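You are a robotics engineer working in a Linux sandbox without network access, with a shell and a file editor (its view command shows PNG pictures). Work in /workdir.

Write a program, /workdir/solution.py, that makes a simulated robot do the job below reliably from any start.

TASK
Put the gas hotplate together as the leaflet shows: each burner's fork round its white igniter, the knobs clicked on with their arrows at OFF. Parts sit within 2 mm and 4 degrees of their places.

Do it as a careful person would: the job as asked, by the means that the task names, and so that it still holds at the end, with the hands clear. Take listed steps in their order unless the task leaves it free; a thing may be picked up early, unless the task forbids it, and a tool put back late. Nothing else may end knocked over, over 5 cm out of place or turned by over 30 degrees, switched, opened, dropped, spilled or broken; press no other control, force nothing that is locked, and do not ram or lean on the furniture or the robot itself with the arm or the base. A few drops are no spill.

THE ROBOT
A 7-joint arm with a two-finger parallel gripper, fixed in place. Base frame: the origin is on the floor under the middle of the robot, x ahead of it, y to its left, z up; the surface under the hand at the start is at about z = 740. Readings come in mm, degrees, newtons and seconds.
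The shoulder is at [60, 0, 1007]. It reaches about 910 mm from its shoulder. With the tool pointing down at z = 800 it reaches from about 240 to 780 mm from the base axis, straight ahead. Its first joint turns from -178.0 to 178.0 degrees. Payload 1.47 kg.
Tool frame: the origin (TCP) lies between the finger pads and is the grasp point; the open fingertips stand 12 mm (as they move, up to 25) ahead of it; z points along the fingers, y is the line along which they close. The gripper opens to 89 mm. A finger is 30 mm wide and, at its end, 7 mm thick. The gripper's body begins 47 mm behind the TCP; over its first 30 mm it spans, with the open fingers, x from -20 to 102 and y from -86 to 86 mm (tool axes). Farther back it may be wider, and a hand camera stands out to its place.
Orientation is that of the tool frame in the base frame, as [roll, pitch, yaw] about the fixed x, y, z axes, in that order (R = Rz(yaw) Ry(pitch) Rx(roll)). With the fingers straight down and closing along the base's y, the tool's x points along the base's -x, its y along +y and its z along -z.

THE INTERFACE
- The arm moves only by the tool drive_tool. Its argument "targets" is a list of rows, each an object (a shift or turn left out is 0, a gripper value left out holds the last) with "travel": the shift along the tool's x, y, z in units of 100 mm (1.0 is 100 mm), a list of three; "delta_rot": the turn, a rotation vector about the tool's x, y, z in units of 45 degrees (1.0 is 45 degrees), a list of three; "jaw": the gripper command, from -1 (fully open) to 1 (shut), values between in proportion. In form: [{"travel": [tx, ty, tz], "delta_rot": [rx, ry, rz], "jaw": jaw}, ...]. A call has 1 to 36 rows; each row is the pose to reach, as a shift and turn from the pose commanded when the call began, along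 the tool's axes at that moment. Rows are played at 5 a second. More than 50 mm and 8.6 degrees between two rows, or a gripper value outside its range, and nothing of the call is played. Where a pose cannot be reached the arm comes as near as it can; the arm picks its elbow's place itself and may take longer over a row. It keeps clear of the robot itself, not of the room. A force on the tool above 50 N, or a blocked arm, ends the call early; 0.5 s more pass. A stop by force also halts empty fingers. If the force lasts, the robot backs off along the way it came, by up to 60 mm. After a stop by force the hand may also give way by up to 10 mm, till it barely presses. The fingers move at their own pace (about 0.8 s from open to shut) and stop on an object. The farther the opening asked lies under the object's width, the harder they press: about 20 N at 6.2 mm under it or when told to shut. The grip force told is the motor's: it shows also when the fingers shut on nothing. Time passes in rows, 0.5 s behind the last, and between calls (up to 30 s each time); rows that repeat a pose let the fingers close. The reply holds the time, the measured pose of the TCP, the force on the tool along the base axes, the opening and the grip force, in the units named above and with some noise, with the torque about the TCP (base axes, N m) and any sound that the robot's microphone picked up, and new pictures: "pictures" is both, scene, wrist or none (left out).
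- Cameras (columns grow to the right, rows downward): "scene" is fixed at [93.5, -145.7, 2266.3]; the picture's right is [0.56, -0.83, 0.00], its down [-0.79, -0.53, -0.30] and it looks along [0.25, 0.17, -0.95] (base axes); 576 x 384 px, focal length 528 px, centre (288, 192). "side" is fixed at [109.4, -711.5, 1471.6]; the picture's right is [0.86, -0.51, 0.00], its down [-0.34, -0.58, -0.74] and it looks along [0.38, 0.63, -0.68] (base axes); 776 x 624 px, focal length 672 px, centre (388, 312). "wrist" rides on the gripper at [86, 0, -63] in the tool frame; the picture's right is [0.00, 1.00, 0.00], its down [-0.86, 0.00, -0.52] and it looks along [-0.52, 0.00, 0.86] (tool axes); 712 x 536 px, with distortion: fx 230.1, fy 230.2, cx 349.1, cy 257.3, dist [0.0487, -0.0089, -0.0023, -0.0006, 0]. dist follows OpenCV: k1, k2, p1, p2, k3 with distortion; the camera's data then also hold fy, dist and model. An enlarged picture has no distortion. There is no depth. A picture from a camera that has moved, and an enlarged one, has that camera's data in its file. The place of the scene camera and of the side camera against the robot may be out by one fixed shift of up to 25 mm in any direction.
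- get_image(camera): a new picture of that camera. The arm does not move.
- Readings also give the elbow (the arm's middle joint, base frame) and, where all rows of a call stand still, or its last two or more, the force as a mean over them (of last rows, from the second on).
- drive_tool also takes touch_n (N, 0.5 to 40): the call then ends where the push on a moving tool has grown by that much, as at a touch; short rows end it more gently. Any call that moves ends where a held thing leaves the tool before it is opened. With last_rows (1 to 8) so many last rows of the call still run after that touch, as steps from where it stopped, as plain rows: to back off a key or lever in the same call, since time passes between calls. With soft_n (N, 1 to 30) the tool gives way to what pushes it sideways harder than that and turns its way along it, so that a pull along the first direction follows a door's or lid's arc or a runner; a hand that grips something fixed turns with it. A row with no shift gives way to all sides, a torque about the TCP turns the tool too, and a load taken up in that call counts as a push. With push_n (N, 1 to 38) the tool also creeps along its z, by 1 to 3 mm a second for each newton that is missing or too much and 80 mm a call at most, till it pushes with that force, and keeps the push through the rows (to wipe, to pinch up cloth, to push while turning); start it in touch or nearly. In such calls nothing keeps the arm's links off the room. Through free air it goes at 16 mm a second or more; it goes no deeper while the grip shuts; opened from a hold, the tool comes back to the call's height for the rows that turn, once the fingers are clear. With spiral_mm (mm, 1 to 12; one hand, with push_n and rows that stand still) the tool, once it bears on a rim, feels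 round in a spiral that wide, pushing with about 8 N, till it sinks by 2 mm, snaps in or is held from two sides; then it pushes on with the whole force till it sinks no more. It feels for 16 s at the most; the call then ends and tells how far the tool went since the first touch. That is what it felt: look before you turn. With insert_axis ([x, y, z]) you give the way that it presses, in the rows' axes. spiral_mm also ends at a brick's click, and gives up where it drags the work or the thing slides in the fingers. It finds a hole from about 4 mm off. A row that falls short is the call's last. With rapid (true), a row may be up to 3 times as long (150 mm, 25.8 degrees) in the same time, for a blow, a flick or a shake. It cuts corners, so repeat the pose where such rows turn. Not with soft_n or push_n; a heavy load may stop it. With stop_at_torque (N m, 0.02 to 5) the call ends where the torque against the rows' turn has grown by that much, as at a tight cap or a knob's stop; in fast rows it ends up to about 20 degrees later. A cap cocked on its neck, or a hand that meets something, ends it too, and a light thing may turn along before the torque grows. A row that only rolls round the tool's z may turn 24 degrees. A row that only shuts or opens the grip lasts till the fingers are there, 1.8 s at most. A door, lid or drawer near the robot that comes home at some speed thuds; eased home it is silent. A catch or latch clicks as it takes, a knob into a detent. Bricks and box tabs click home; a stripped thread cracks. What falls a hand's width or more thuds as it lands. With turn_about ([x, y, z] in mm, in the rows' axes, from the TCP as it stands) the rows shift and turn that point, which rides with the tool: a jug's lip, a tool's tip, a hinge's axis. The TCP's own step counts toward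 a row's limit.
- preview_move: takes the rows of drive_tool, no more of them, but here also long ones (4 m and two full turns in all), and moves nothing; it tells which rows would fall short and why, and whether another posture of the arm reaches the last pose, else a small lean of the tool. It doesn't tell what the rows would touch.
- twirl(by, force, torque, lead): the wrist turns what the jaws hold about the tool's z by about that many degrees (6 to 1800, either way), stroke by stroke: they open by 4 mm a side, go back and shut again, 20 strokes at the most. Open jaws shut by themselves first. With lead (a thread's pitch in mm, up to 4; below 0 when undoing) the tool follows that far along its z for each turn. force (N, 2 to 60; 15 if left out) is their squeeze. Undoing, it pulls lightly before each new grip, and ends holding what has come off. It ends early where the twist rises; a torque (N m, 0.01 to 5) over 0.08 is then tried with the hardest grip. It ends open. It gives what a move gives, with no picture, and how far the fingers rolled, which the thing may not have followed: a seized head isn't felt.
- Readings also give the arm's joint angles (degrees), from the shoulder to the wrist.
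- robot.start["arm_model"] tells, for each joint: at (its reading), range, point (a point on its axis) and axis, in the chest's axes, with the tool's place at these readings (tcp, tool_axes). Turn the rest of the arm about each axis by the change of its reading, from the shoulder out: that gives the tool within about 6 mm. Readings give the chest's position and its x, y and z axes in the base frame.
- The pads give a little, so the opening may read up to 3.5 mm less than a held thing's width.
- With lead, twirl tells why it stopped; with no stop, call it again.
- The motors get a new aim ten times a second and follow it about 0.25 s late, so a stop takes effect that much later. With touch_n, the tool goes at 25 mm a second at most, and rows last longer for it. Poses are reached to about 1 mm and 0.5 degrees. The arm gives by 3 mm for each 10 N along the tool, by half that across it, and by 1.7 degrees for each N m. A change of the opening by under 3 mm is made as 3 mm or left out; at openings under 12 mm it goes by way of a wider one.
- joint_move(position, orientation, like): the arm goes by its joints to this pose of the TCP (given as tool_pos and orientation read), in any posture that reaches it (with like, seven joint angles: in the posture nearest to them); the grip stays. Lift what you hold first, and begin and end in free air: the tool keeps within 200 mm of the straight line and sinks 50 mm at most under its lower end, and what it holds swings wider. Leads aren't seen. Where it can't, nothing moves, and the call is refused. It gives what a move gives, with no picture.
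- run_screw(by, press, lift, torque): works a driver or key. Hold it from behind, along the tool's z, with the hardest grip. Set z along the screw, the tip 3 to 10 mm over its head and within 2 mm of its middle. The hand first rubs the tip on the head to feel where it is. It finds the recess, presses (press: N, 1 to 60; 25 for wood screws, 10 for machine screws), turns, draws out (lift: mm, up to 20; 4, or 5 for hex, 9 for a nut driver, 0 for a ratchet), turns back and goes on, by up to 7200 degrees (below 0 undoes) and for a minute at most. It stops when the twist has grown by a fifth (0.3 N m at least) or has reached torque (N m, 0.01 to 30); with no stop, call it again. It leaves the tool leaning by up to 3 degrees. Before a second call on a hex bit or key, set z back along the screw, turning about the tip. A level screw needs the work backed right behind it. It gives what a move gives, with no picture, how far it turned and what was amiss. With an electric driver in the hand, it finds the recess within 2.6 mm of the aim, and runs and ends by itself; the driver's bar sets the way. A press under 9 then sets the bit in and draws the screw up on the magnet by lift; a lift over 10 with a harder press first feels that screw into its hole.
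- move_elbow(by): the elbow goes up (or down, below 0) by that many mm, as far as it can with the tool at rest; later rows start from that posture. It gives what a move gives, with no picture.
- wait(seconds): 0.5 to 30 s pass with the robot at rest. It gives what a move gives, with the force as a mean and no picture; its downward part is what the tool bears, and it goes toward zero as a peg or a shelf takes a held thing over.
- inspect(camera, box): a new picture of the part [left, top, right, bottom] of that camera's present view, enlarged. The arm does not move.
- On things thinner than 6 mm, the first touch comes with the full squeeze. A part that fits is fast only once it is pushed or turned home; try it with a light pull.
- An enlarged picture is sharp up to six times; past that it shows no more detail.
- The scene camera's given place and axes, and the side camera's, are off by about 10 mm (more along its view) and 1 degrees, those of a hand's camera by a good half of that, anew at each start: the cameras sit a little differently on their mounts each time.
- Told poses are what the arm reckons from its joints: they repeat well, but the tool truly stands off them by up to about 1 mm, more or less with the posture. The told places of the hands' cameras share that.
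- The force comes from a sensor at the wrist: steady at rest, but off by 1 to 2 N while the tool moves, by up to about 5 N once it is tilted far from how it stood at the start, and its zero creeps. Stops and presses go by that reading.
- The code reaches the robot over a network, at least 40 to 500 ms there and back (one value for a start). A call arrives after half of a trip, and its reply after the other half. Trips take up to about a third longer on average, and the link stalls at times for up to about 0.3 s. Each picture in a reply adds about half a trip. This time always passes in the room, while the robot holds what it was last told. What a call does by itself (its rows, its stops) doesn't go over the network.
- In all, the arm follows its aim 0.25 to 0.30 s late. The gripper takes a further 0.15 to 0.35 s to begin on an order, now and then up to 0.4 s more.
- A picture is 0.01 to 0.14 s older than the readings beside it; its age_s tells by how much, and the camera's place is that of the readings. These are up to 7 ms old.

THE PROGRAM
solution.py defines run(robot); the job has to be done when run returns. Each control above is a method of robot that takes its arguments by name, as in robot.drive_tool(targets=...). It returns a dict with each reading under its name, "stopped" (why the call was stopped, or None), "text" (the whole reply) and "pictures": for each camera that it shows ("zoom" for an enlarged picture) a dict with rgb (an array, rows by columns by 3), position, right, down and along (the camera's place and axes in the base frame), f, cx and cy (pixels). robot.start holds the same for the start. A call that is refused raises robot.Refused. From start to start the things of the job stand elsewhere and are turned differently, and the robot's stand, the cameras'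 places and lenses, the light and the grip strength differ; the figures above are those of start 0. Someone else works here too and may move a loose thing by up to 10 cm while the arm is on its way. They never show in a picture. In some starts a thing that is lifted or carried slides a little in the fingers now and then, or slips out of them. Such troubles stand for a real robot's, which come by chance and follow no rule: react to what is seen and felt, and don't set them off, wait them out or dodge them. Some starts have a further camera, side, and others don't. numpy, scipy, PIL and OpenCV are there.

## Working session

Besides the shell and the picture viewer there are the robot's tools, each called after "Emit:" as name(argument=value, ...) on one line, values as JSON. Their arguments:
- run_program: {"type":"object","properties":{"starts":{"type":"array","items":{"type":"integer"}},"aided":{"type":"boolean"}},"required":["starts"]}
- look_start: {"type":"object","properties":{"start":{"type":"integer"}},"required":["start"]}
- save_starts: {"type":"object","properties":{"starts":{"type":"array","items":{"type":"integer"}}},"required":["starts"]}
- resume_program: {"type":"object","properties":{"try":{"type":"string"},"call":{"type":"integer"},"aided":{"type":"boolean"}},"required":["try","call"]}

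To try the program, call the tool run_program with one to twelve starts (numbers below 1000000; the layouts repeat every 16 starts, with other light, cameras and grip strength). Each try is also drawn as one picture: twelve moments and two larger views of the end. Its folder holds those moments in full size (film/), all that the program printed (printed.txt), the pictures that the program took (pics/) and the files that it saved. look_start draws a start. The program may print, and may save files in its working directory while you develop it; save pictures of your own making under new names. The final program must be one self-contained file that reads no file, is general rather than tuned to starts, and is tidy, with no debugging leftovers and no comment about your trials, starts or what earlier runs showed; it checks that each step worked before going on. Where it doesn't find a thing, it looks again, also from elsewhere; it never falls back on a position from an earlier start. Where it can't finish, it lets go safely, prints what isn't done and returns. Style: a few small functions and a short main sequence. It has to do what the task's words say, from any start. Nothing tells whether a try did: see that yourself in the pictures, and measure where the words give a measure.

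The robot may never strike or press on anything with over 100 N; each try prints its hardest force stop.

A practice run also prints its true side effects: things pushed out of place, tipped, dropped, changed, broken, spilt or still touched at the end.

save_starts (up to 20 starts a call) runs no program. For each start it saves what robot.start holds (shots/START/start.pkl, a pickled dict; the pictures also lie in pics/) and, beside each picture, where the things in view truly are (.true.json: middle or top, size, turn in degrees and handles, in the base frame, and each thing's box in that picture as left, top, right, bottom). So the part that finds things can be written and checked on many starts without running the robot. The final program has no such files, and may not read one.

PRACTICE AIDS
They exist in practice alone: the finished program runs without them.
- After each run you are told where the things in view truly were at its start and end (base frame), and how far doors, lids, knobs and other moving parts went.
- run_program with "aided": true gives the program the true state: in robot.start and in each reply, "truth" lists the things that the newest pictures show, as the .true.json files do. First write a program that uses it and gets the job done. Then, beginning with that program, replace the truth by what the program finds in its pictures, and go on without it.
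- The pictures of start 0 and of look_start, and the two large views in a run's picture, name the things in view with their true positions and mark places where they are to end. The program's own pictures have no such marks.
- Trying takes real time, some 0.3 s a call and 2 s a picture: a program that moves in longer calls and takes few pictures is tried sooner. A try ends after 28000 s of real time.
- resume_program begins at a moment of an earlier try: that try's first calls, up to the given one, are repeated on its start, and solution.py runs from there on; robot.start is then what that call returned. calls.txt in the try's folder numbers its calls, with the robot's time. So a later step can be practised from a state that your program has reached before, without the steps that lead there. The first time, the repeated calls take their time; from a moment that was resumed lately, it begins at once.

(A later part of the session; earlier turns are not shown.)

```bash
cd /workdir; cat src/a_geometry.py src/b_parts.py src/c_arm.py
```

```text
"""Puts the gas hotplate together, in the order of its leaflet.

The hand camera is calibrated on the hotplate. Each part is then found by its colour, measured by
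fitting its known edges, picked up, measured again in the fingers, lowered on to its seat by touch
and checked. Lengths are in mm, angles in degrees; poses are 4 x 4 matrices.
"""
from contextlib import suppress
from dataclasses import dataclass
from functools import cached_property

import cv2
import numpy as np
from numpy.linalg import inv, norm
from scipy.spatial.transform import Rotation

UP = np.array([0.0, 0.0, 1.0])


class Trouble(Exception):
    """A step did not work out."""


# ---------------------------------------------------------------- poses

def frame(*values):
    """The pose for a shift and a rotation vector: x, y, z, rx, ry, rz (0 where left out)."""
    return frames(np.r_[values, np.zeros(6 - len(values))])


def frames(values):
    """The same as frame, for an array of such rows."""
    poses = np.zeros(values.shape[:-1] + (4, 4))
    poses[..., :3, :3] = Rotation.from_rotvec(values[..., 3:], degrees=True).as_matrix()
    poses[..., :3, 3] = values[..., :3]
    poses[..., 3, 3] = 1
    return poses


def values_of(pose):
    """The inverse of frames."""
    turn = Rotation.from_matrix(pose[..., :3, :3]).as_rotvec(degrees=True)
    return np.concatenate([pose[..., :3, 3], turn], axis=-1)


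def spin(angle):
    return frame(0, 0, 0, 0, 0, angle)


def raised(pose, by):
    return frame(0, 0, by) @ pose


def apply(pose, points):
    return np.asarray(points, float) @ np.swapaxes(pose[..., :3, :3], -1, -2) + pose[..., None, :3, 3]


def wrap(angle, period=360):
    return (angle + period / 2) % period - period / 2


def heading(pose):
    """The turn about the vertical, read from the pose's y axis."""
    return np.degrees(np.arctan2(-pose[..., 0, 1], pose[..., 1, 1]))


def lean(pose):
    """The angle by which the pose's z axis is tipped from upright."""
    return np.degrees(np.arccos(np.clip(pose[..., 2, 2], -1, 1)))


def unit(vectors):
    return vectors / norm(vectors, axis=-1, keepdims=True)


# ---------------------------------------------------------------- the hotplate and its parts
# A shape is a list of edge samples. Each holds four corners of the solid's cross-section (the one
# that stands out most, as seen from the camera, makes the edge), the edge's direction, its shade
# (1 where the solid is brighter than what lies beside it, -1 where darker, 0 if unknown) and the
# side from which it is seen.

TOP, BOTH, BOTTOM = 1, 0, -1


def samples(points, along, section, side, shade):
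    out = np.cross(along, UP)
    corners = [points + way * out + z * UP for way, z in (section * 4)[:4]]
    return np.stack(corners + [along, np.tile((shade, side, 0), (len(along), 1))], axis=1)


def circle(section, side=BOTH, shade=0, hole=False, at=(0, 0)):
    """The outline of a turned solid, or of a hole in one; section lists (radius, height)."""
    count = int(np.clip(section[0][0] * 3.1, 31, 101))
    angle = np.arange(count) * 2 * np.pi / count
    way = -1 if hole else 1
    along = way * np.c_[-np.sin(angle), np.cos(angle), 0 * angle]
    return samples(np.r_[at, 0.0], along, [(way * r, z) for r, z in section], side, shade)


def line(start, end, section, side, shade, step):
    """A straight edge with the solid on its left; section lists (way to the right, height)."""
    start, end = np.r_[start, 0.0], np.r_[end, 0.0]
    count = max(2, int(norm(end - start) / step))
    points = start + np.outer((np.arange(count) + 0.5) / count, end - start)
    return samples(points, np.tile(unit(end - start), (count, 1)), section, side, shade)


def bar(start, end, half, low, high, shade, step):
    """Both long edges of a level bar."""
    return np.vstack([line(a, b, [(half, low), (half, high)], BOTH, shade, step) for a, b in ((start, end), (end, start))])


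def drip_ring(outer, inner):
    return np.vstack([circle([(outer, 0), (outer, 14)]), circle([(outer - 2, 14)], TOP, 1, hole=True),
                      circle([(inner + 1.2, 0), (inner, 7.5)], hole=True), circle([(inner + 2, 6.5)], TOP)])


def burner_body(flange, dot, top):
    prongs = [bar((x, -flange - 1), (x, -flange - 11.5), 2.5, 14, 17.8, 1, 1) for x in (-6.4, 6.4)]
    tips = [line((x - 2, -flange - 12.1), (x + 2, -flange - 12.1), [(0, 14), (0, 17.8)], BOTH, 1, 1) for x in (-6.4, 6.4)]
    upper = [circle([(dot, top)], TOP, -1), circle([(flange, 17.8)], TOP)]
    lower = [circle([(flange - 2, 14)], BOTTOM), circle([(14, 1), (14, 13)], BOTTOM), circle([(9.4, 0)], BOTTOM, hole=True)]
    return np.vstack([circle([(flange - 2, 14), (flange, 16), (flange, 17.8)])] + upper + lower + prongs + tips)


def flame_ring(outer, inner, top, bore):
    return np.vstack([circle([(outer, 0), (outer, top)]), circle([(bore, 0), (inner, top)], hole=True),
                      circle([(outer, top)], TOP), circle([(inner, top)], TOP, hole=True),
                      circle([(outer, 0)], BOTTOM), circle([(bore, 0)], BOTTOM, hole=True)])


def cap(outer, boss, inner=None):
    edges = [circle([(outer, 6), (outer, 12), (outer - 2, 14)], BOTH, -1), circle([(outer - 2, 14)], TOP, 1),
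             circle([(boss, 0)], BOTTOM), circle([(boss + 1, 0), (boss + 1, 6)], BOTTOM)]
    if inner:
        edges.append(circle([(inner, 0), (inner, 14)], hole=True))
    return np.vstack(edges)


def grate(half):
    edges = []
    for x, y in ((1, 0), (0, 1), (-1, 0), (0, -1)):
        out, side = np.array([x, y]), np.array([-y, x])
        edges.append(bar(half * out - (half - 6) * side, half * out + (half - 6) * side, 3.3, 25.3, 31.5, -1, 7))
        edges.append(bar(32 * out, (half - 5) * out, 3.4, 58.3, 66, -1, 5))
        edges.append(circle([(4, 0), (4, 12)], BOTTOM, -1, at=half * (out + side))[::4])
    return np.vstack(edges)


def knob():
    arrow = [(0, 14.3), (-4.5, 5.5), (-1.9, 5.5), (-1.9, -2.8), (1.9, -2.8), (1.9, 5.5), (4.5, 5.5)]
    edges = [line(a, b, [(0, 27.1)], TOP, 1, 1) for a, b in zip(arrow, arrow[1:] + arrow[:1])]
    edges += [bar((0, -15), (0, 15), 5.7, 15, 25.8, 0, 3), bar((-4, 0), (4, 0), 16.4, 15, 25.8, 0, 2)]
    return np.vstack(edges + [circle([(17.9, 0), (17.9, 12), (15.9, 14)]), circle([(3.5, 0)], BOTTOM, 1, hole=True)])


@dataclass(eq=False)
class Part:
    """A part, in its own frame: the origin is the middle of its underside."""
    name: str
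    shape: np.ndarray
    colour: str
    radii: tuple        # inner and outer radius of the face that shows this colour
    face: float         # that face's height
    hold: tuple         # where the fingertips go, as for frame; they close along y
    width: float        # the opening when it is held there
    waist: tuple        # a place (x, y, z) that can be gripped whichever way up it lies, and the opening there
    seat: tuple         # its place on the hotplate
    entry: float        # it may meet the hotplate from this far over its seat
    period: int = 0     # the least turn that leaves it the same; 0 for a round part
    gap: float = 0      # on its seat, the fingers can hold it only so much higher
    release: float = 7  # the fingers open by this much to let it go
    pose: np.ndarray = None
    lost: bool = False
    clicked: bool = False
    done: bool = False
    steps: int = 0      # how often it has been looked for or handled

    def depth(self, points):
        """How far points (x, y) lie inside the face that shows the part's colour."""
        inner, outer = self.radii
        radius = norm(points, np.inf if self.period == 90 else 2, axis=-1)
        return np.minimum(outer - radius, radius - inner if inner else outer)

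    @cached_property
    def face_points(self):
        grid = np.mgrid[-99.5:100:3, -99.5:100:3].reshape(2, -1).T
        return np.insert(grid[self.depth(grid) > 1], 2, self.face, axis=1)

    @cached_property
    def middle(self):
        return frame(0, 0, self.points[:, 2].max() / 2)

    @cached_property
    def points(self):
        """Points all over the part."""
        return np.unique(np.vstack([self.shape[:, :4].reshape(-1, 3), self.face_points]).round(), axis=0)


# The hotplate's frame: the origin is on its top, under the large burner; y points away from the knobs.
DECK = 60
OUTLINE = [(-120, -194), (340, -194), (340, 116), (-120, 116)]
LARGE, SMALL = (0, 0), (235, 0)
PLATES = [(LARGE, 62), (SMALL, 40)]
IGNITERS = [(0, -57), (235, -35)]
STEMS = [(-50, -151), (50, -151), (235, -151)]
SOCKETS = [(x + i * half, j * half) for x, half in ((0, 97), (235, 78)) for i in (-1, 1) for j in (-1, 1)]
PLATE_EDGES = np.vstack([circle([(r - 0.2, 0), (r - 0.2, 3.8), (r - 1.4, 5)], shade=-1, at=at) for at, r in PLATES])
FITTING_EDGES = np.vstack([circle([(11, 0), (11, 6)], at=at) for at in SOCKETS]
                          + [circle([(8, 6)], at=at) for at in SOCKETS]
                          + [circle([(12, 0), (12, 3)], at=at) for at in STEMS])


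def leaflet_parts():
    """The loose parts, in the order in which the leaflet puts them on."""
    return [
        Part("large drip ring", drip_ring(89, 62.4), "white", (63, 89), 9,
             (0, 87.4, 4), 3, (0, 74.8, 4, 28), (*LARGE, 0), 38),
        Part("small drip ring", drip_ring(67.3, 40.8), "white", (41, 67), 9,
             (0, 65.4, 4), 3.5, (0, 52.6, 4, 29), (*SMALL, 0), 38),
        Part("large burner body", burner_body(50, 4.9, 31), "white", (0, 50), 18,
             (0, 0, 19.5), 18, (0, 0, 3, 27), (*LARGE, 5.5), 19, 360),
        Part("small burner body", burner_body(28, 12.5, 28.7), "white", (0, 28), 18,
             (0, 0, 19.5), 33, (0, 0, 3, 27), (*SMALL, 5.5), 19, 360),
        Part("inner flame crown", flame_ring(15.8, 10.6, 21, 10.4), "brass", (9.5, 16), 21,
             (0, 0, 6), 31, (0, 0, 10, 31), (*LARGE, 25.5), 12),
        Part("large flame ring", flame_ring(48.6, 37.3, 17, 39.5), "brass", (36.3, 48), 17,
             (0, 41.3, 3), 14, (0, 41.3, 7, 15), (*LARGE, 25.5), 22, gap=5),
        Part("small flame ring", flame_ring(26.9, 18.2, 17, 18), "brass", (17, 26.5), 17,
             (0, 0, 4), 53, (0, 0, 8, 53), (*SMALL, 25.5), 12),
        Part("inner burner disc", cap(18, 7.8), "black", (0, 18), 12,
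             (0, 0, 4), 36, (0, 0, 8, 36), (*LARGE, 40.5), 7),
        Part("black ring cap", cap(50.8, 37, 35), "black", (35, 50), 12,
             (0, 41.2, 7.7), 19, (0, 41.2, 8, 20), (*LARGE, 36.5), 19, release=3.5),
        Part("small burner disc", cap(29, 15.2), "black", (0, 29), 12,
             (0, 0, 4), 58, (0, 0, 8, 58), (*SMALL, 36.5), 7),
        Part("large grate", grate(97), "black", (94, 100), 29,
             (44, 0, 54, 0, -12), 7, (42, 0, 59, 7), (*LARGE, 0), 16, 90),
        Part("small grate", grate(78), "black", (75, 81), 29,
             (44, 0, 54), 7, (42, 0, 59, 7), (*SMALL, 0), 16, 90),
    ] + [Part("red gas knob", knob(), "red", (0, 18), 14,
              (0, 0, 14.5), 12, (0, 0, 7, 36), (*at, 3), 14, 360) for at in STEMS]


TILTS = np.array([0, 12, 20, 26, 32, 38, 44])


def grips(part, lifted=True):
    """The tool's poses on a part's hold: by turn about the part, by side of the camera, by tilt (camera up).

    A grate that is only to slide is taken farther out, which is easier to reach."""
    hold = (part.radii[0] - 16, 0, 54) if part.period == 90 and not lifted else part.hold
    turns = [90] if part.colour == "red" else range(0, 360, 90 if part.period == 90 else 10)
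    deeper = np.minimum(TILTS / 4, hold[2] - 3) * (hold[1] > 0)
    tilted = [frame(-max(15 - tilt / 2, 5), 0, depth, 0, tilt) @ frame(15, 0, -tip_depth(part.width))
              for tilt, depth in zip(TILTS, deeper)]
    return np.array([[spin(turn) @ frame(*hold) @ spin(side) @ frame(0, 0, 0, 180) @ tilted for side in (180, 0)]
                     for turn in turns])


def waist_grips(part, aside, bite):
    """The tool's poses on a part's waist, from every side; the fingertips go so far aside of it and beyond it."""
    *place, width = part.waist
    pitched = np.array([frame(0, 0, 0, 0, pitch) for pitch in range(0, 360, 10)]) @ frame(aside, 0, bite - tip_depth(width))
    return np.vstack([spin(turn) @ frame(*place, 0, 0, side) @ pitched
                      for turn in range(0, 360, 90 if part.period == 90 else 15) for side in (180, 0)])


# ---------------------------------------------------------------- the arm

SHOULDER = np.array([60.0, 0.0, 1007.0])
WIDEST = 89


def tip_depth(width):
    """How far the fingertips stand ahead of the TCP: they swing on links of 55 mm."""
    return np.sqrt(55 ** 2 - (width / 2 - 8.9) ** 2) - 29.5


def hand_boxes(width):
    """The fingers and the gripper's body as boxes (least corner, greatest corner) in the tool frame."""
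    gap, tip = width / 2, tip_depth(width)
    finger = np.array([[(-15, gap, tip - 39), (15, gap + 7, tip)],
                       [(-8, gap, tip - 39), (8, gap + 13, tip - 11)],
                       [(-17, gap, tip - 55), (17, gap + 28, tip - 36)],
                       [(-17, gap, -95), (17, min(gap + 65, 86), tip - 55)]])
    return np.vstack([finger, np.sort(finger * (1, -1, 1), axis=1), [[(-20, -50, -170), (20, 50, -47)]]])


def hand_points(width):
    """Points all over the hand, with its camera and the wrist."""
    mounts = [[(68, -20, -95), (108, 20, -42)], [(-60, -17, -130), (-20, 17, -75)], [(-48, -48, -290), (48, 48, -130)]]
    grids = [np.meshgrid(*map(np.linspace, low, high, np.minimum((high - low) // 10 + 2, 5).astype(int)))
             for low, high in np.vstack([hand_boxes(width), mounts])]
    return np.vstack([np.reshape(grid, (3, -1)).T for grid in grids])


def bearing(pose):
    """The direction from the shoulder to a pose."""
    return np.degrees(np.arctan2(pose[..., 1, 3], pose[..., 0, 3] - SHOULDER[0]))


def wrist_roll(tool):
    """0 where the camera is on the hand's far side. The last joint cannot pass 180."""
    return wrap(heading(tool) + 180 - bearing(tool))


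def hand_pose(point, roll=0, tilt=0):
    """The tool pointing down at a point, at this wrist roll, then tilted with its camera up."""
    at = frame(*point)
    return at @ spin(bearing(at) + roll) @ frame(0, 0, 0, 180) @ frame(0, 0, 0, 0, tilt)


def between(start, goal, step):
    """Poses from the start to a goal that is turned little against it."""
    change = values_of(inv(start) @ goal)
    count = int(max(norm(change[:3]) / step, norm(change[3:]) / 7.5)) + 1
    return list(start @ frames(np.outer(np.arange(1, count + 1) / count, change)))


def wrist_of(tool):
    """Where the middle of the wrist is, counted from the shoulder."""
    along = tool[..., :3, 2]
    flange = tool[..., :3, 3] - 247 * along - SHOULDER
    return flange - 76 * unit(flange - along * np.sum(flange * along, axis=-1, keepdims=True))


def strain(tool):
    """What tool poses cost the arm: near full stretch, at the end of the roll, or with a straight wrist."""
    wrist, roll = wrist_of(tool), abs(wrist_roll(tool))
    reach = norm(wrist, axis=-1)
    droop = np.arccos(np.clip((reach ** 2 + 352 ** 2 - 298 ** 2) / (2 * 352 * reach), -1, 1))[..., None]
    forearm = unit(wrist) * np.cos(droop) - unit(UP - unit(wrist) * unit(wrist)[..., 2:]) * np.sin(droop)
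    bend = np.degrees(np.arccos(np.clip(np.sum(forearm * tool[..., :3, 2], axis=-1), -1, 1)))
    excess = np.maximum([reach - 600, reach - 635, 200 - reach, roll - 125, 30 - bend, 135 - lean(tool) - 0.42 * roll], 0)
    return 0.5 * excess[0] + 20 * excess[1] + excess[2] + 0.05 * excess[3] ** 2 + 2 * excess[4] + 5 * excess[5]


class Arm:
    """Drives the tool through poses given in the base frame."""

    def __init__(self, robot):
        self.robot, self.heard = robot, ""
        self.note(robot.start)
        self.aim = self.pose

    def command(self, control, **arguments):
        try:
            self.note(control(**arguments))
        except self.robot.Refused as refusal:
            raise Trouble(f"the robot refused a move: {refusal}") from refusal

    def note(self, reply):
        self.reply = reply
        self.heard += reply.get("heard", "")
        self.width = reply["width"]
        self.pose = frame(*reply["tool_pos"])
        self.pose[:3, :3] = Rotation.from_euler("xyz", reply["orientation"], degrees=True).as_matrix()

    def play(self, poses, opening=None, **options):
        """One call, one row a pose. Tells whether it ran to its end."""
        steps = values_of(inv(self.aim) @ np.array(poses))
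        rows = [{"travel": (step[:3] / 100).tolist(), "delta_rot": (step[3:] / 45).tolist()} for step in steps]
        if opening is not None:
            rows = [dict(row, jaw=float(np.clip(1 - 2 * opening / WIDEST, -1, 1))) for row in rows]
        self.command(self.robot.drive_tool, targets=rows, **options)
        complete = not self.reply["stopped"] and not any(key.startswith("out of reach") for key in self.reply)
        self.aim = poses[-1] @ frames(values_of(inv(poses[-1]) @ self.pose) / 4) if complete else self.pose
        return complete

    def path(self, goal, step):
        """Poses on the straight line to the goal, turning the way that the last joint allows."""
        start, joint = self.aim, self.reply["joint angles"][6]
        roll = wrap(wrist_roll(start) + joint) - joint
        turn = wrist_roll(goal) - roll + wrap(bearing(goal) - bearing(start))
        if abs(wrap(turn)) < 15:
            turn = wrap(turn)
        rest = values_of(inv(start) @ spin(-turn) @ goal)[3:]
        shift = goal[:3, 3] - start[:3, 3]
        count = int(max(norm(shift) / step, (abs(turn) + norm(rest)) / 7.5)) + 1
        poses = []
        for share in np.arange(1, count + 1) / count:
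            poses.append(spin(share * turn) @ start @ frame(0, 0, 0, *share * rest))
            poses[-1][:3, 3] = start[:3, 3] + share * shift
        return poses

    def follow(self, poses, opening=None, **options):
        return all(self.play(poses[k:k + 36], opening, **options) for k in range(0, len(poses), 36))

    def go(self, goal, opening=None, step=40, **options):
        return self.follow(between(self.aim, goal, step), opening, **options)

    def insist(self, complete):
        if not complete:
            raise Trouble(f"the arm did not get to its goal: {self.reply['stopped'] or 'out of reach'}")

    def touches(self, goal, **options):
        """Feels its way towards a goal. Tells whether it met something first."""
        complete = self.go(goal, **options)
        self.insist(complete or "asked" in (self.reply["stopped"] or ""))
        return not complete

    def is_twisted(self):
        """Whether the arm has drifted from its plain posture: elbow up, wrist bent down."""
        _, _, upper_arm, _, forearm, wrist, _ = self.reply["joint angles"]
        return max(abs(upper_arm), abs(forearm)) > 50 or wrist < 10

    def untwist(self, goal):
        orientation = Rotation.from_matrix(goal[:3, :3]).as_euler("xyz", degrees=True)
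        self.command(self.robot.joint_move, position=goal[:3, 3].tolist(), orientation=orientation.tolist(),
                     like=[float(bearing(goal)), -20, 0, 115, 0, 85, 0])
        self.aim = self.pose

    def raise_elbow(self):
        with suppress(Trouble):
            self.command(self.robot.move_elbow, by=150)

    def set_fingers(self, opening):
        self.play([self.aim] * 3, opening)
```

```bash
cd /workdir; cat src/d_vision.py src/e_survey.py src/f_job.py
```

```text
# ---------------------------------------------------------------- measuring with the hand camera

class View:
    """An enlarged (and so undistorted) picture, with the pose of the hand that took it."""

    def __init__(self, picture, eye):
        self.rgb = picture["rgb"].astype(np.float32)
        self.focal, self.centre = picture["f"], np.array([picture["cx"], picture["cy"]])
        self.eye, self.width = eye, eye.arm.width
        self.tool = told_pose(picture) @ inv(eye.told_mount)
        self.tool[:3, 3] = eye.arm.pose[:3, 3]
        bluish = self.rgb[(self.rgb[..., 2] > 1.2 * self.rgb[..., 0]) & (self.rgb[..., 2] > 60)]
        if len(bluish) > self.rgb[..., 0].size / 10:
            eye.table_colour = np.median(bluish, axis=0)
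        self.table_colour = eye.table_colour

    @property
    def camera(self):
        return self.tool @ self.eye.mount

    def pixels(self, points):
        local = (points - self.camera[:3, 3]) @ self.camera[:3, :3]
        return self.centre + self.focal * local[..., :2] / np.maximum(local[..., 2:], 1)

    def sample(self, image, points, border=cv2.BORDER_CONSTANT):
        """What an image that is laid over the picture holds at a table of points."""
        return cv2.remap(image, self.pixels(points).astype(np.float32), None, cv2.INTER_LINEAR, borderMode=border)

    def colours(self, points, blur=0.8):
        """The colours at a table of points; blur is in pixels."""
        return self.sample(cv2.GaussianBlur(self.rgb, (0, 0), blur), points, cv2.BORDER_REPLICATE)

    def unhidden(self):
        """An image that is 1 where the picture is not covered by the hand."""
        size = np.array(self.rgb.shape[1::-1])
        pixels = np.dstack(np.meshgrid(*[(np.arange(80) + 0.5) * length / 80 for length in size]))
        rays = np.insert((pixels - self.centre) / self.focal, 2, 1, axis=-1)
        return cv2.resize(np.float32(self.shows(apply(self.camera, 300 * rays))), size)

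    def covered(self, points):
        """An image that is 1 where a cloud of points, some 3 mm apart, covers the picture."""
        image = np.zeros(self.rgb.shape[:2], np.float32)
        radii = 2.5 * self.focal / norm(points - self.camera[:3, 3], axis=1)
        for column, row, radius in np.c_[np.clip(self.pixels(points), -999, 9999), radii].round().astype(int).tolist():
            cv2.circle(image, (column, row), radius, 1, -1)
        return image

    def shows(self, points):
        """Which points lie in the picture and not behind the hand."""
        pixels = self.pixels(points)
        free = np.all((pixels > 4) & (pixels < np.array(self.rgb.shape[1::-1]) - 5), axis=-1)
        lens = self.eye.mount[:3, 3]
        rays = (points - self.tool[:3, 3]) @ self.tool[:3, :3] - lens + 1e-9
        for low, high in hand_boxes(self.width):
            near, far = (low - 1.5 - lens) / rays, (high + 1.5 - lens) / rays
            enter, leave = np.minimum(near, far).max(axis=-1), np.maximum(near, far).min(axis=-1)
            free &= (enter > leave) | (enter > 1)
        return free

    def edges(self, shape, poses):
        """Where a shape's edges lie as seen from here, the directions across them, and which face the camera."""
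        lens = apply(inv(poses), [self.camera[:3, 3]])
        above = np.where(lens[..., 2] > shape[:, 0, 2], 1, -1)
        across = unit(np.cross(shape[:, 0] - lens, shape[:, 4])) * above[..., None]
        outermost = np.einsum("nkd,...nd->...nk", shape[:, :4], across).argmax(axis=-1)
        return (apply(poses, shape[np.arange(len(shape)), outermost]), across @ np.swapaxes(poses[..., :3, :3], -1, -2),
                above * shape[:, 5, 1] >= 0)

    def contrast(self, points, across, shade, scale):
        """How strong an edge is at each of a table of points, between samples about scale mm to its sides."""
        pixel = norm(points.mean(axis=(0, 1)) - self.camera[:3, 3]) / self.focal
        half = max(scale, 1.3 * pixel)
        beside = np.hstack([points - half * across, points + half * across])
        inner, outer = np.split(self.colours(beside, 0.6 * half / pixel), 2, axis=1)
        step = (inner - outer) * (0.8 + 80 / (15 + np.maximum(inner, outer).max(axis=-1, keepdims=True)))
        return norm(step, axis=-1) * (shade * step.sum(axis=-1) >= 0)


def told_pose(picture):
    pose = frame(*picture["position"])
    pose[:3, :3] = Rotation.from_matrix(np.c_[picture["right"], picture["down"], picture["along"]]).as_matrix()
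    return pose


class Eye:
    """The hand camera. Its mount is its pose in the tool frame."""

    def __init__(self, robot, arm):
        self.robot, self.arm = robot, arm
        picture = robot.start["pictures"]["wrist"]
        self.lens = np.array([[picture["f"], 0, picture["cx"]], [0, picture.get("fy", picture["f"]), picture["cy"]], [0, 0, 1]])
        self.distortion = np.array(picture.get("dist", np.zeros(5)), float)
        self.size = np.array(picture["rgb"].shape[1::-1])
        self.mount = self.told_mount = inv(arm.pose) @ told_pose(picture)
        self.table_colour = np.array([90.0, 115.0, 150.0])

    def look(self, points=None):
        """A picture that takes in these points, or the whole view."""
        middle = half = self.size / 2
        if points is not None:
            local = apply(inv(self.arm.pose @ self.mount), points)
            rays = np.clip(local / np.maximum(local[:, 2:], 1), -1.7, 1.7)
            pixels = cv2.projectPoints(rays, np.zeros(3), np.zeros(3), self.lens, self.distortion)[0][:, 0]
            low, high = np.clip(pixels.min(axis=0), 0, self.size), np.clip(pixels.max(axis=0), 0, self.size)
            half = half * np.clip(np.max((high - low) / self.size) * 1.1, 1 / 7, 1)
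            middle = np.clip((low + high) / 2, half, self.size - half)
        box = np.r_[middle - half, middle + half].round().astype(int).tolist()
        return View(self.robot.inspect(camera="wrist", box=box)["pictures"]["zoom"], self)


def extent(shape, pose, margin):
    """Points round a shape, to frame a picture of it."""
    points = shape[:, :4].reshape(-1, 3)[::3]
    return apply(pose, np.vstack([points + margin * np.array(way) for way in ((1, 0, 0), (-1, 0, 0), (0, 1, 0), (0, -1, 0))]))


def edge_score(shape, views, poses, scale):
    """For each pose, how well the shape's edges fall on edges of the pictures."""
    total = 0
    for view in views:
        points, _, facing = view.edges(shape, poses[0])
        seen = facing & view.shows(points)
        if seen.any():
            strength = view.contrast(*view.edges(shape[seen], poses)[:2], shape[seen, 5, 0], scale)
            total = total + np.sum(strength / (strength + 40), axis=1)
    return total + np.zeros(len(poses))


def search(shape, views, pose, spread, pivot):
    """The best pose within about a spread of this one, by random trials that close in."""
    random = np.random.default_rng(0)
    shape = shape[random.permutation(len(shape))[:220]]
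    levers = norm(shape[:, 0] - pivot[:3, 3], axis=1).mean() * np.pi / 180
    reach = np.max(spread * [1, 1, 1, levers, levers, levers])
    trials, size = np.zeros((1, 6)), reach
    while True:
        trials = trials[np.arange(500) % len(trials)]
        trials[20:] += random.normal(size=(480, 6)) * np.minimum(spread, size / np.r_[1, 1, 1, levers, levers, levers])
        poses = pose @ pivot @ frames(trials) @ inv(pivot)
        score = edge_score(shape, views, poses, max(size / 3, 0.3)) - 0.5 * np.sum((trials / spread) ** 2, axis=1)
        trials = trials[np.argsort(-score)[:20]]
        if size < 0.5:
            return pose @ pivot @ frames(trials[0]) @ inv(pivot)
        size *= 0.55


def edge_offsets(shape, view, pose, reach):
    """For each edge sample in view: its place, the direction across it, the way to the picture's edge, a weight."""
    points, across, facing = view.edges(shape, pose)
    seen = facing & view.shows(points)
    points, across, ways = points[seen], across[seen], np.linspace(-reach, reach, 31)
    if not seen.any():
        return points, across, np.zeros(0), np.zeros(0)
    strength = view.contrast(points[:, None] + ways[:, None] * across[:, None], across[:, None], shape[seen, 5, :1], reach / 8)
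    left, mid, right = strength[:, :-2], strength[:, 1:-1], strength[:, 2:]
    peaks = mid * (mid >= left) * (mid > right)
    rows, best = np.arange(len(points)), np.argmax(peaks * np.exp(-(ways[1:-1] / reach) ** 2), axis=1)
    left, mid, right, peak = (a[rows, best] for a in (left, mid, right, peaks))
    fraction = np.clip(0.5 * (right - left) / np.maximum(2 * mid - left - right, 1e-6), -1, 1)
    return points, across, ways[best + 1] + fraction * (ways[1] - ways[0]), peak ** 2 / (peak ** 2 + 15 ** 2)


def motion_rows(points, across, pose):
    """How far edges move across themselves for small shifts and turns about a pose."""
    across = across @ pose[:3, :3]
    return np.hstack([across, np.radians(np.cross(apply(inv(pose), points), across))])


def robust_step(rows, offsets, weights, scale, spread, so_far):
    """The change that best closes the offsets, ignoring stray ones; the total change is expected within spread."""
    step = np.zeros(len(spread))
    for _ in range(6):
        weight = weights / (1 + ((offsets - rows @ step) / scale) ** 2) / 0.6 ** 2
        step = np.linalg.solve((rows.T * weight) @ rows + np.diag(spread ** -2.0),
                               (rows.T * weight) @ offsets - so_far / spread ** 2)
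    return step


def fit(shape, views, pose, spread, pivot=np.eye(4)):
    """A shape's pose, and the share of its edges that the pictures confirm.

    spread tells how far off the given pose may be: three shifts and three turns, in the pivot's frame."""
    spread = np.maximum(spread, 1e-3)
    found = search(shape, views, pose, spread, pivot)
    for reach in (1.5, 1.0, 0.8, 0.8):
        points, across, offsets, weights = map(np.concatenate, zip(*[edge_offsets(shape, v, found, reach) for v in views]))
        rows = motion_rows(points, across, found @ pivot)
        step = robust_step(rows, offsets, weights, reach / 4, spread, values_of(inv(pose @ pivot) @ found @ pivot))
        found = found @ pivot @ frames(step) @ inv(pivot)
    confirmed = np.sum(weights * (abs(offsets - rows @ step) < 0.4))
    return found, confirmed / max(len(weights), len(shape) / 4)


def calibrate(eye, views, base):
    """Fits the camera's mount and the hotplate's pose together to views of its two plates."""
    spread, start = np.array([50, 50, 20, 0.05, 0.05, 20, 8, 8, 8, 1.5, 1.5, 1.5]), base
    for reach in (14, 10, 6, 4, 2.5, 1.5, 1.2):
        rows, offsets, weights = [], [], []
        for view in views:
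            points, across, offset, weight = edge_offsets(PLATE_EDGES, view, base, reach)
            rows.append(np.hstack([motion_rows(points, across, base), -motion_rows(points, across, view.camera)]))
            offsets.append(offset)
            weights.append(weight)
        rows, offsets, weights = map(np.concatenate, (rows, offsets, weights))
        so_far = np.r_[values_of(inv(start) @ base), values_of(inv(eye.told_mount) @ eye.mount)]
        step = robust_step(rows, offsets, weights, reach / 2.5, spread, so_far)
        base, eye.mount = base @ frames(step[:6]), eye.mount @ frames(step[6:])
    return base, np.mean(weights * (abs(offsets - rows @ step) < 0.8))


# ---------------------------------------------------------------- finding things on the table
# A map is an array over the table, with a row for each y and a column for each x.

CELL = 2
LEAFLET_SLOPE = 2.5
CORNER = np.array([100, -860])
MAP = CORNER + CELL * np.dstack(np.meshgrid(np.arange(510), np.arange(860))).astype(float)


def cells(points):
    """The maps' column and row under each point."""
    return np.clip(np.rint((points[..., :2] - CORNER) / CELL), 0, np.array(MAP.shape[1::-1]) - 1).astype(np.int32)


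def ramp(values, zero, one):
    return np.clip((values - zero) / (one - zero), 0, 1)


def tints(colours):
    """How much colours, given as shares of the table's, look like the table and like each kind of part."""
    red, green, blue = np.moveaxis(colours, -1, 0)
    warmth, yellowness = (red - blue) / (red + blue + 0.1), (green - blue) / (green + blue + 0.1)
    neutral, redness = ramp(warmth, 0.45, 0.33), ramp((red - 2 * green + blue) / (red + green + 0.1), 0.13, 0.25)
    return {"table": ramp(warmth, 0.1, 0.06) * ramp(green, 0.3, 0.5),
            "white": ramp(warmth + 0.15 * (green - 1), 0.05, 0.11) * ramp(green, 0.45, 0.65) * neutral,
            "cream": ramp(warmth, 0.1, 0.16) * ramp(green, 1, 1.25) * neutral,
            "black": ramp(green + 0.27 * ramp(warmth, 0.12, 0.02), 0.65, 0.4) * neutral,
            "brass": ramp(yellowness, 0.18, 0.27) * (1 - redness) * ramp(green, 0.25, 0.45),
            "red": redness}


def tint_maps(views, height):
    """Maps of the tints at this height, with the uneven light taken out; 0 where no picture reaches."""
    points = np.dstack([MAP, np.full(MAP.shape[:2], height)])
    total, weights, coarse = 1e-6, 1e-6, points[2::5, 2::5]
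    for view in views:
        weight = view.shows(coarse) * unit(coarse - view.camera[:3, 3])[..., 2] ** 6
        weight = cv2.resize(cv2.erode(weight, np.ones((3, 3))), MAP.shape[1::-1])[..., None]
        total, weights = total + weight * view.colours(points, 0.5) / view.table_colour, weights + weight
    colours = np.float32(total / weights)
    bare = np.float32((colours[..., :1] < 1.25 * colours[..., 2:]) & (abs(colours[..., 1:2] - 1.05) < 0.35))
    table = (cv2.blur(colours * bare, (70, 70)) + 0.02) / (cv2.blur(bare, (70, 70))[..., None] + 0.02)
    return {name: tint * (weights[..., 0] > 1e-4) for name, tint in tints(colours / table).items()}


def match(inside, outside, depth, size, period):
    """The place and turn at which an outline best has one map inside it and the other round it, and its score.

    depth tells for points (x, y) how far inside the outline they lie."""
    steps = np.arange(-(size // CELL) - 8, size // CELL + 9) * CELL
    grid = np.dstack([*np.meshgrid(steps, steps), np.zeros((len(steps),) * 2)])
    best = -1, None
    for turn in range(0, period or 1, 4):
        inward = depth((grid @ spin(turn)[:3, :3])[..., :2])
        score = 1
        for layer, zone in ((inside, inward > 0), (outside, (inward < -4) & (inward > -12))):
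            score = score * cv2.filter2D(np.float32(layer), -1, np.float32(zone / zone.sum()))
        _, peak, _, (column, row) = cv2.minMaxLoc(score)
        if peak > best[0]:
            best = peak, frame(*MAP[row, column], 0, 0, 0, turn)
    return best


def deck_depth(points):
    """How far points lie inside the hotplate's bare top."""
    low, high = np.array(OUTLINE[0]), np.array(OUTLINE[2])
    rim = np.minimum(points - low, high - points).min(axis=-1)
    return np.min([rim] + [norm(points - at, axis=-1) - radius for at, radius in PLATES], axis=0)


def find_hotplate(views, height):
    cream = tint_maps(views, height)["cream"]
    score, pose = match(cream, 1 - cream, deck_depth, 400, 360)
    if score < 0.5:
        raise Trouble("the hotplate is not to be seen")
    return raised(pose, height)


def find_part(part, views, floor, free):
    """Where a part lies on a surface, looked for where the map free is set. None if it is not there."""
    looks = tint_maps(views, floor + part.face)
    inside = np.maximum(looks[part.colour], 0.35 * (1 - looks["table"])) * free
    outside = (1 - looks[part.colour] + looks["table"]) / 2
    score, pose = match(inside, outside, part.depth, int(part.radii[1] * 1.5), part.period % 360)
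    return raised(pose, floor) if score > 0.4 else None


def table_and_leaflet(views, base):
    """A map of the table's top round the hotplate, and one of how high the leaflet stands over it."""
    blue = tint_maps(views, base[2, 3] - DECK)["table"] > 0.5
    blue = cv2.morphologyEx(np.uint8(blue), cv2.MORPH_OPEN, np.ones((15, 15)))
    top = cv2.fillConvexPoly(np.zeros_like(blue), cv2.convexHull(cv2.findNonZero(blue)), 1)
    cv2.fillConvexPoly(top, cells(apply(base, np.c_[OUTLINE, np.zeros(4)])), 0)
    paper = cv2.morphologyEx(top & ~blue, cv2.MORPH_OPEN, np.ones((110, 15)))
    paper[MAP[..., 0] < base[0, 3] + 200] = 0
    behind = np.maximum.accumulate(cv2.dilate(paper, np.ones((15, 9))), axis=1)
    return top & ~behind, np.minimum(np.cumsum(behind, axis=1) * CELL * LEAFLET_SLOPE, 400)


# ---------------------------------------------------------------- moving about

TABLE = 740
CLEARANCE = 16
SAG = 0.13      # a load may droop by this share of its distance from the fingers


def depth_in(heights, points):
    """How deep points lie under a map of heights."""
    column, row = np.moveaxis(cells(points), -1, 0)
    return heights[row, column] - points[..., 2]


class Job:
    """What is known of the hotplate, its parts and the table, and what the hand holds."""

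    def __init__(self, robot):
        self.arm = Arm(robot)
        self.eye = Eye(robot, self.arm)
        self.parts = leaflet_parts()
        self.base = None        # the hotplate's pose
        self.floor = TABLE
        self.table = self.leaflet = np.zeros(MAP.shape[:2])
        self.load = None        # the part in the fingers
        self.held = None        # its pose in the tool frame
        self.random = np.random.default_rng(0)

    def seat(self, part):
        return self.base @ frame(*part.seat)

    def nearest_seat(self, part):
        """The part's seat, turned as nearly like the part as its shape allows."""
        turn = heading(inv(self.seat(part)) @ part.pose)
        return self.seat(part) @ spin(turn - wrap(turn, part.period) if part.period else turn)

    def is_within(self, part, shift, turn):
        """Whether a part lies level on its seat, within this shift and turn."""
        error = values_of(inv(self.nearest_seat(part)) @ part.pose)
        return norm(error[:2]) < shift and abs(error[2]) < 2.5 and norm(error[3:5]) < 3 and abs(error[5]) < turn

    def is_at_seat(self, part, pose):
        return norm((pose - self.seat(part))[:3, 3]) < 10

    def on_table(self, points):
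        column, row = np.moveaxis(cells(points), -1, 0)
        return self.table[row, column].all()

    def hotplate_cells(self):
        return cells(apply(self.base, np.c_[OUTLINE, np.zeros(4)]))

    def heights(self, margin, leave_out=()):
        """A map of how high things stand within a margin of each place."""
        if self.base is None:
            return np.full(MAP.shape[:2], TABLE + DECK + 100.0)
        heights = np.full(MAP.shape[:2], self.floor, np.float32)
        cv2.fillConvexPoly(heights, self.hotplate_cells(), self.floor + DECK)
        fittings = [(*at, top) for places, top in ((IGNITERS, 37), ([LARGE, SMALL] + STEMS, 18), (SOCKETS, 6)) for at in places]
        points = np.vstack([apply(self.base, fittings)] + [apply(part.pose, part.points) for part in self.parts
                                                           if part.pose is not None and part not in leave_out])
        np.maximum.at(heights, tuple(cells(points).T[::-1]), points[:, 2])
        round_patch = cv2.getStructuringElement(cv2.MORPH_ELLIPSE, (2 * (margin // CELL) + 1,) * 2)
        return np.maximum(cv2.dilate(heights, round_patch), self.floor + self.leaflet)


def swing_room(job):
    """How much higher than other loads the load is kept over the hotplate: a grate may yet swing down."""
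    return max(60 - 1.3 * lean(job.arm.pose @ job.held), 0) if job.load.period == 90 else 0


def travel(job, goal, opening=None):
    """Takes the hand, with what it holds, up, over everything on the way and within reach, and down to the goal."""
    arm = job.arm
    points, heights = hand_points(max(arm.width, opening or 0)), job.heights(24, [job.load])
    if job.load:
        load = apply(job.held, job.load.points)
        points = np.vstack([points, load + SAG * norm(load[:, :2], axis=1, keepdims=True) * UP])
        heights += swing_room(job) * (heights - job.leaflet > job.floor + DECK - 1)
    path = np.array([arm.aim] + arm.path(goal, 28))
    apart = abs(np.subtract.outer(np.arange(len(path)), np.arange(len(path))))
    wrists = wrist_of(raised(path, 50))
    inward = np.max(1.2 * (norm(wrists, axis=1) - 625) - 12 * apart, axis=1).clip(0, 12 * apart[[0, -1]].min(axis=0))
    path[:, :2, 3] -= inward[:, None] * unit(wrists[:, :2])
    needs = np.maximum(depth_in(heights, apply(path, points)).max(axis=1) + CLEARANCE, 0)
    lifts = np.max(needs - 25 * np.maximum(apart - 1, 0), axis=1)
    path = [raised(pose, lift) for pose, lift in zip(path, lifts)]
    arm.insist(arm.follow(between(arm.aim, path[0], 25) + path + between(path[-1], goal, 25) + [goal] * 2, opening))


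def untwist(job):
    """Goes up into free air, and there back to the arm's plain posture."""
    angle = np.radians(bearing(job.arm.aim))
    rest = SHOULDER + (420 * np.cos(angle), 420 * np.sin(angle), 60)
    travel(job, frame(*rest - job.arm.aim[:3, 3]) @ job.arm.aim)
    job.arm.untwist(hand_pose(rest))
```

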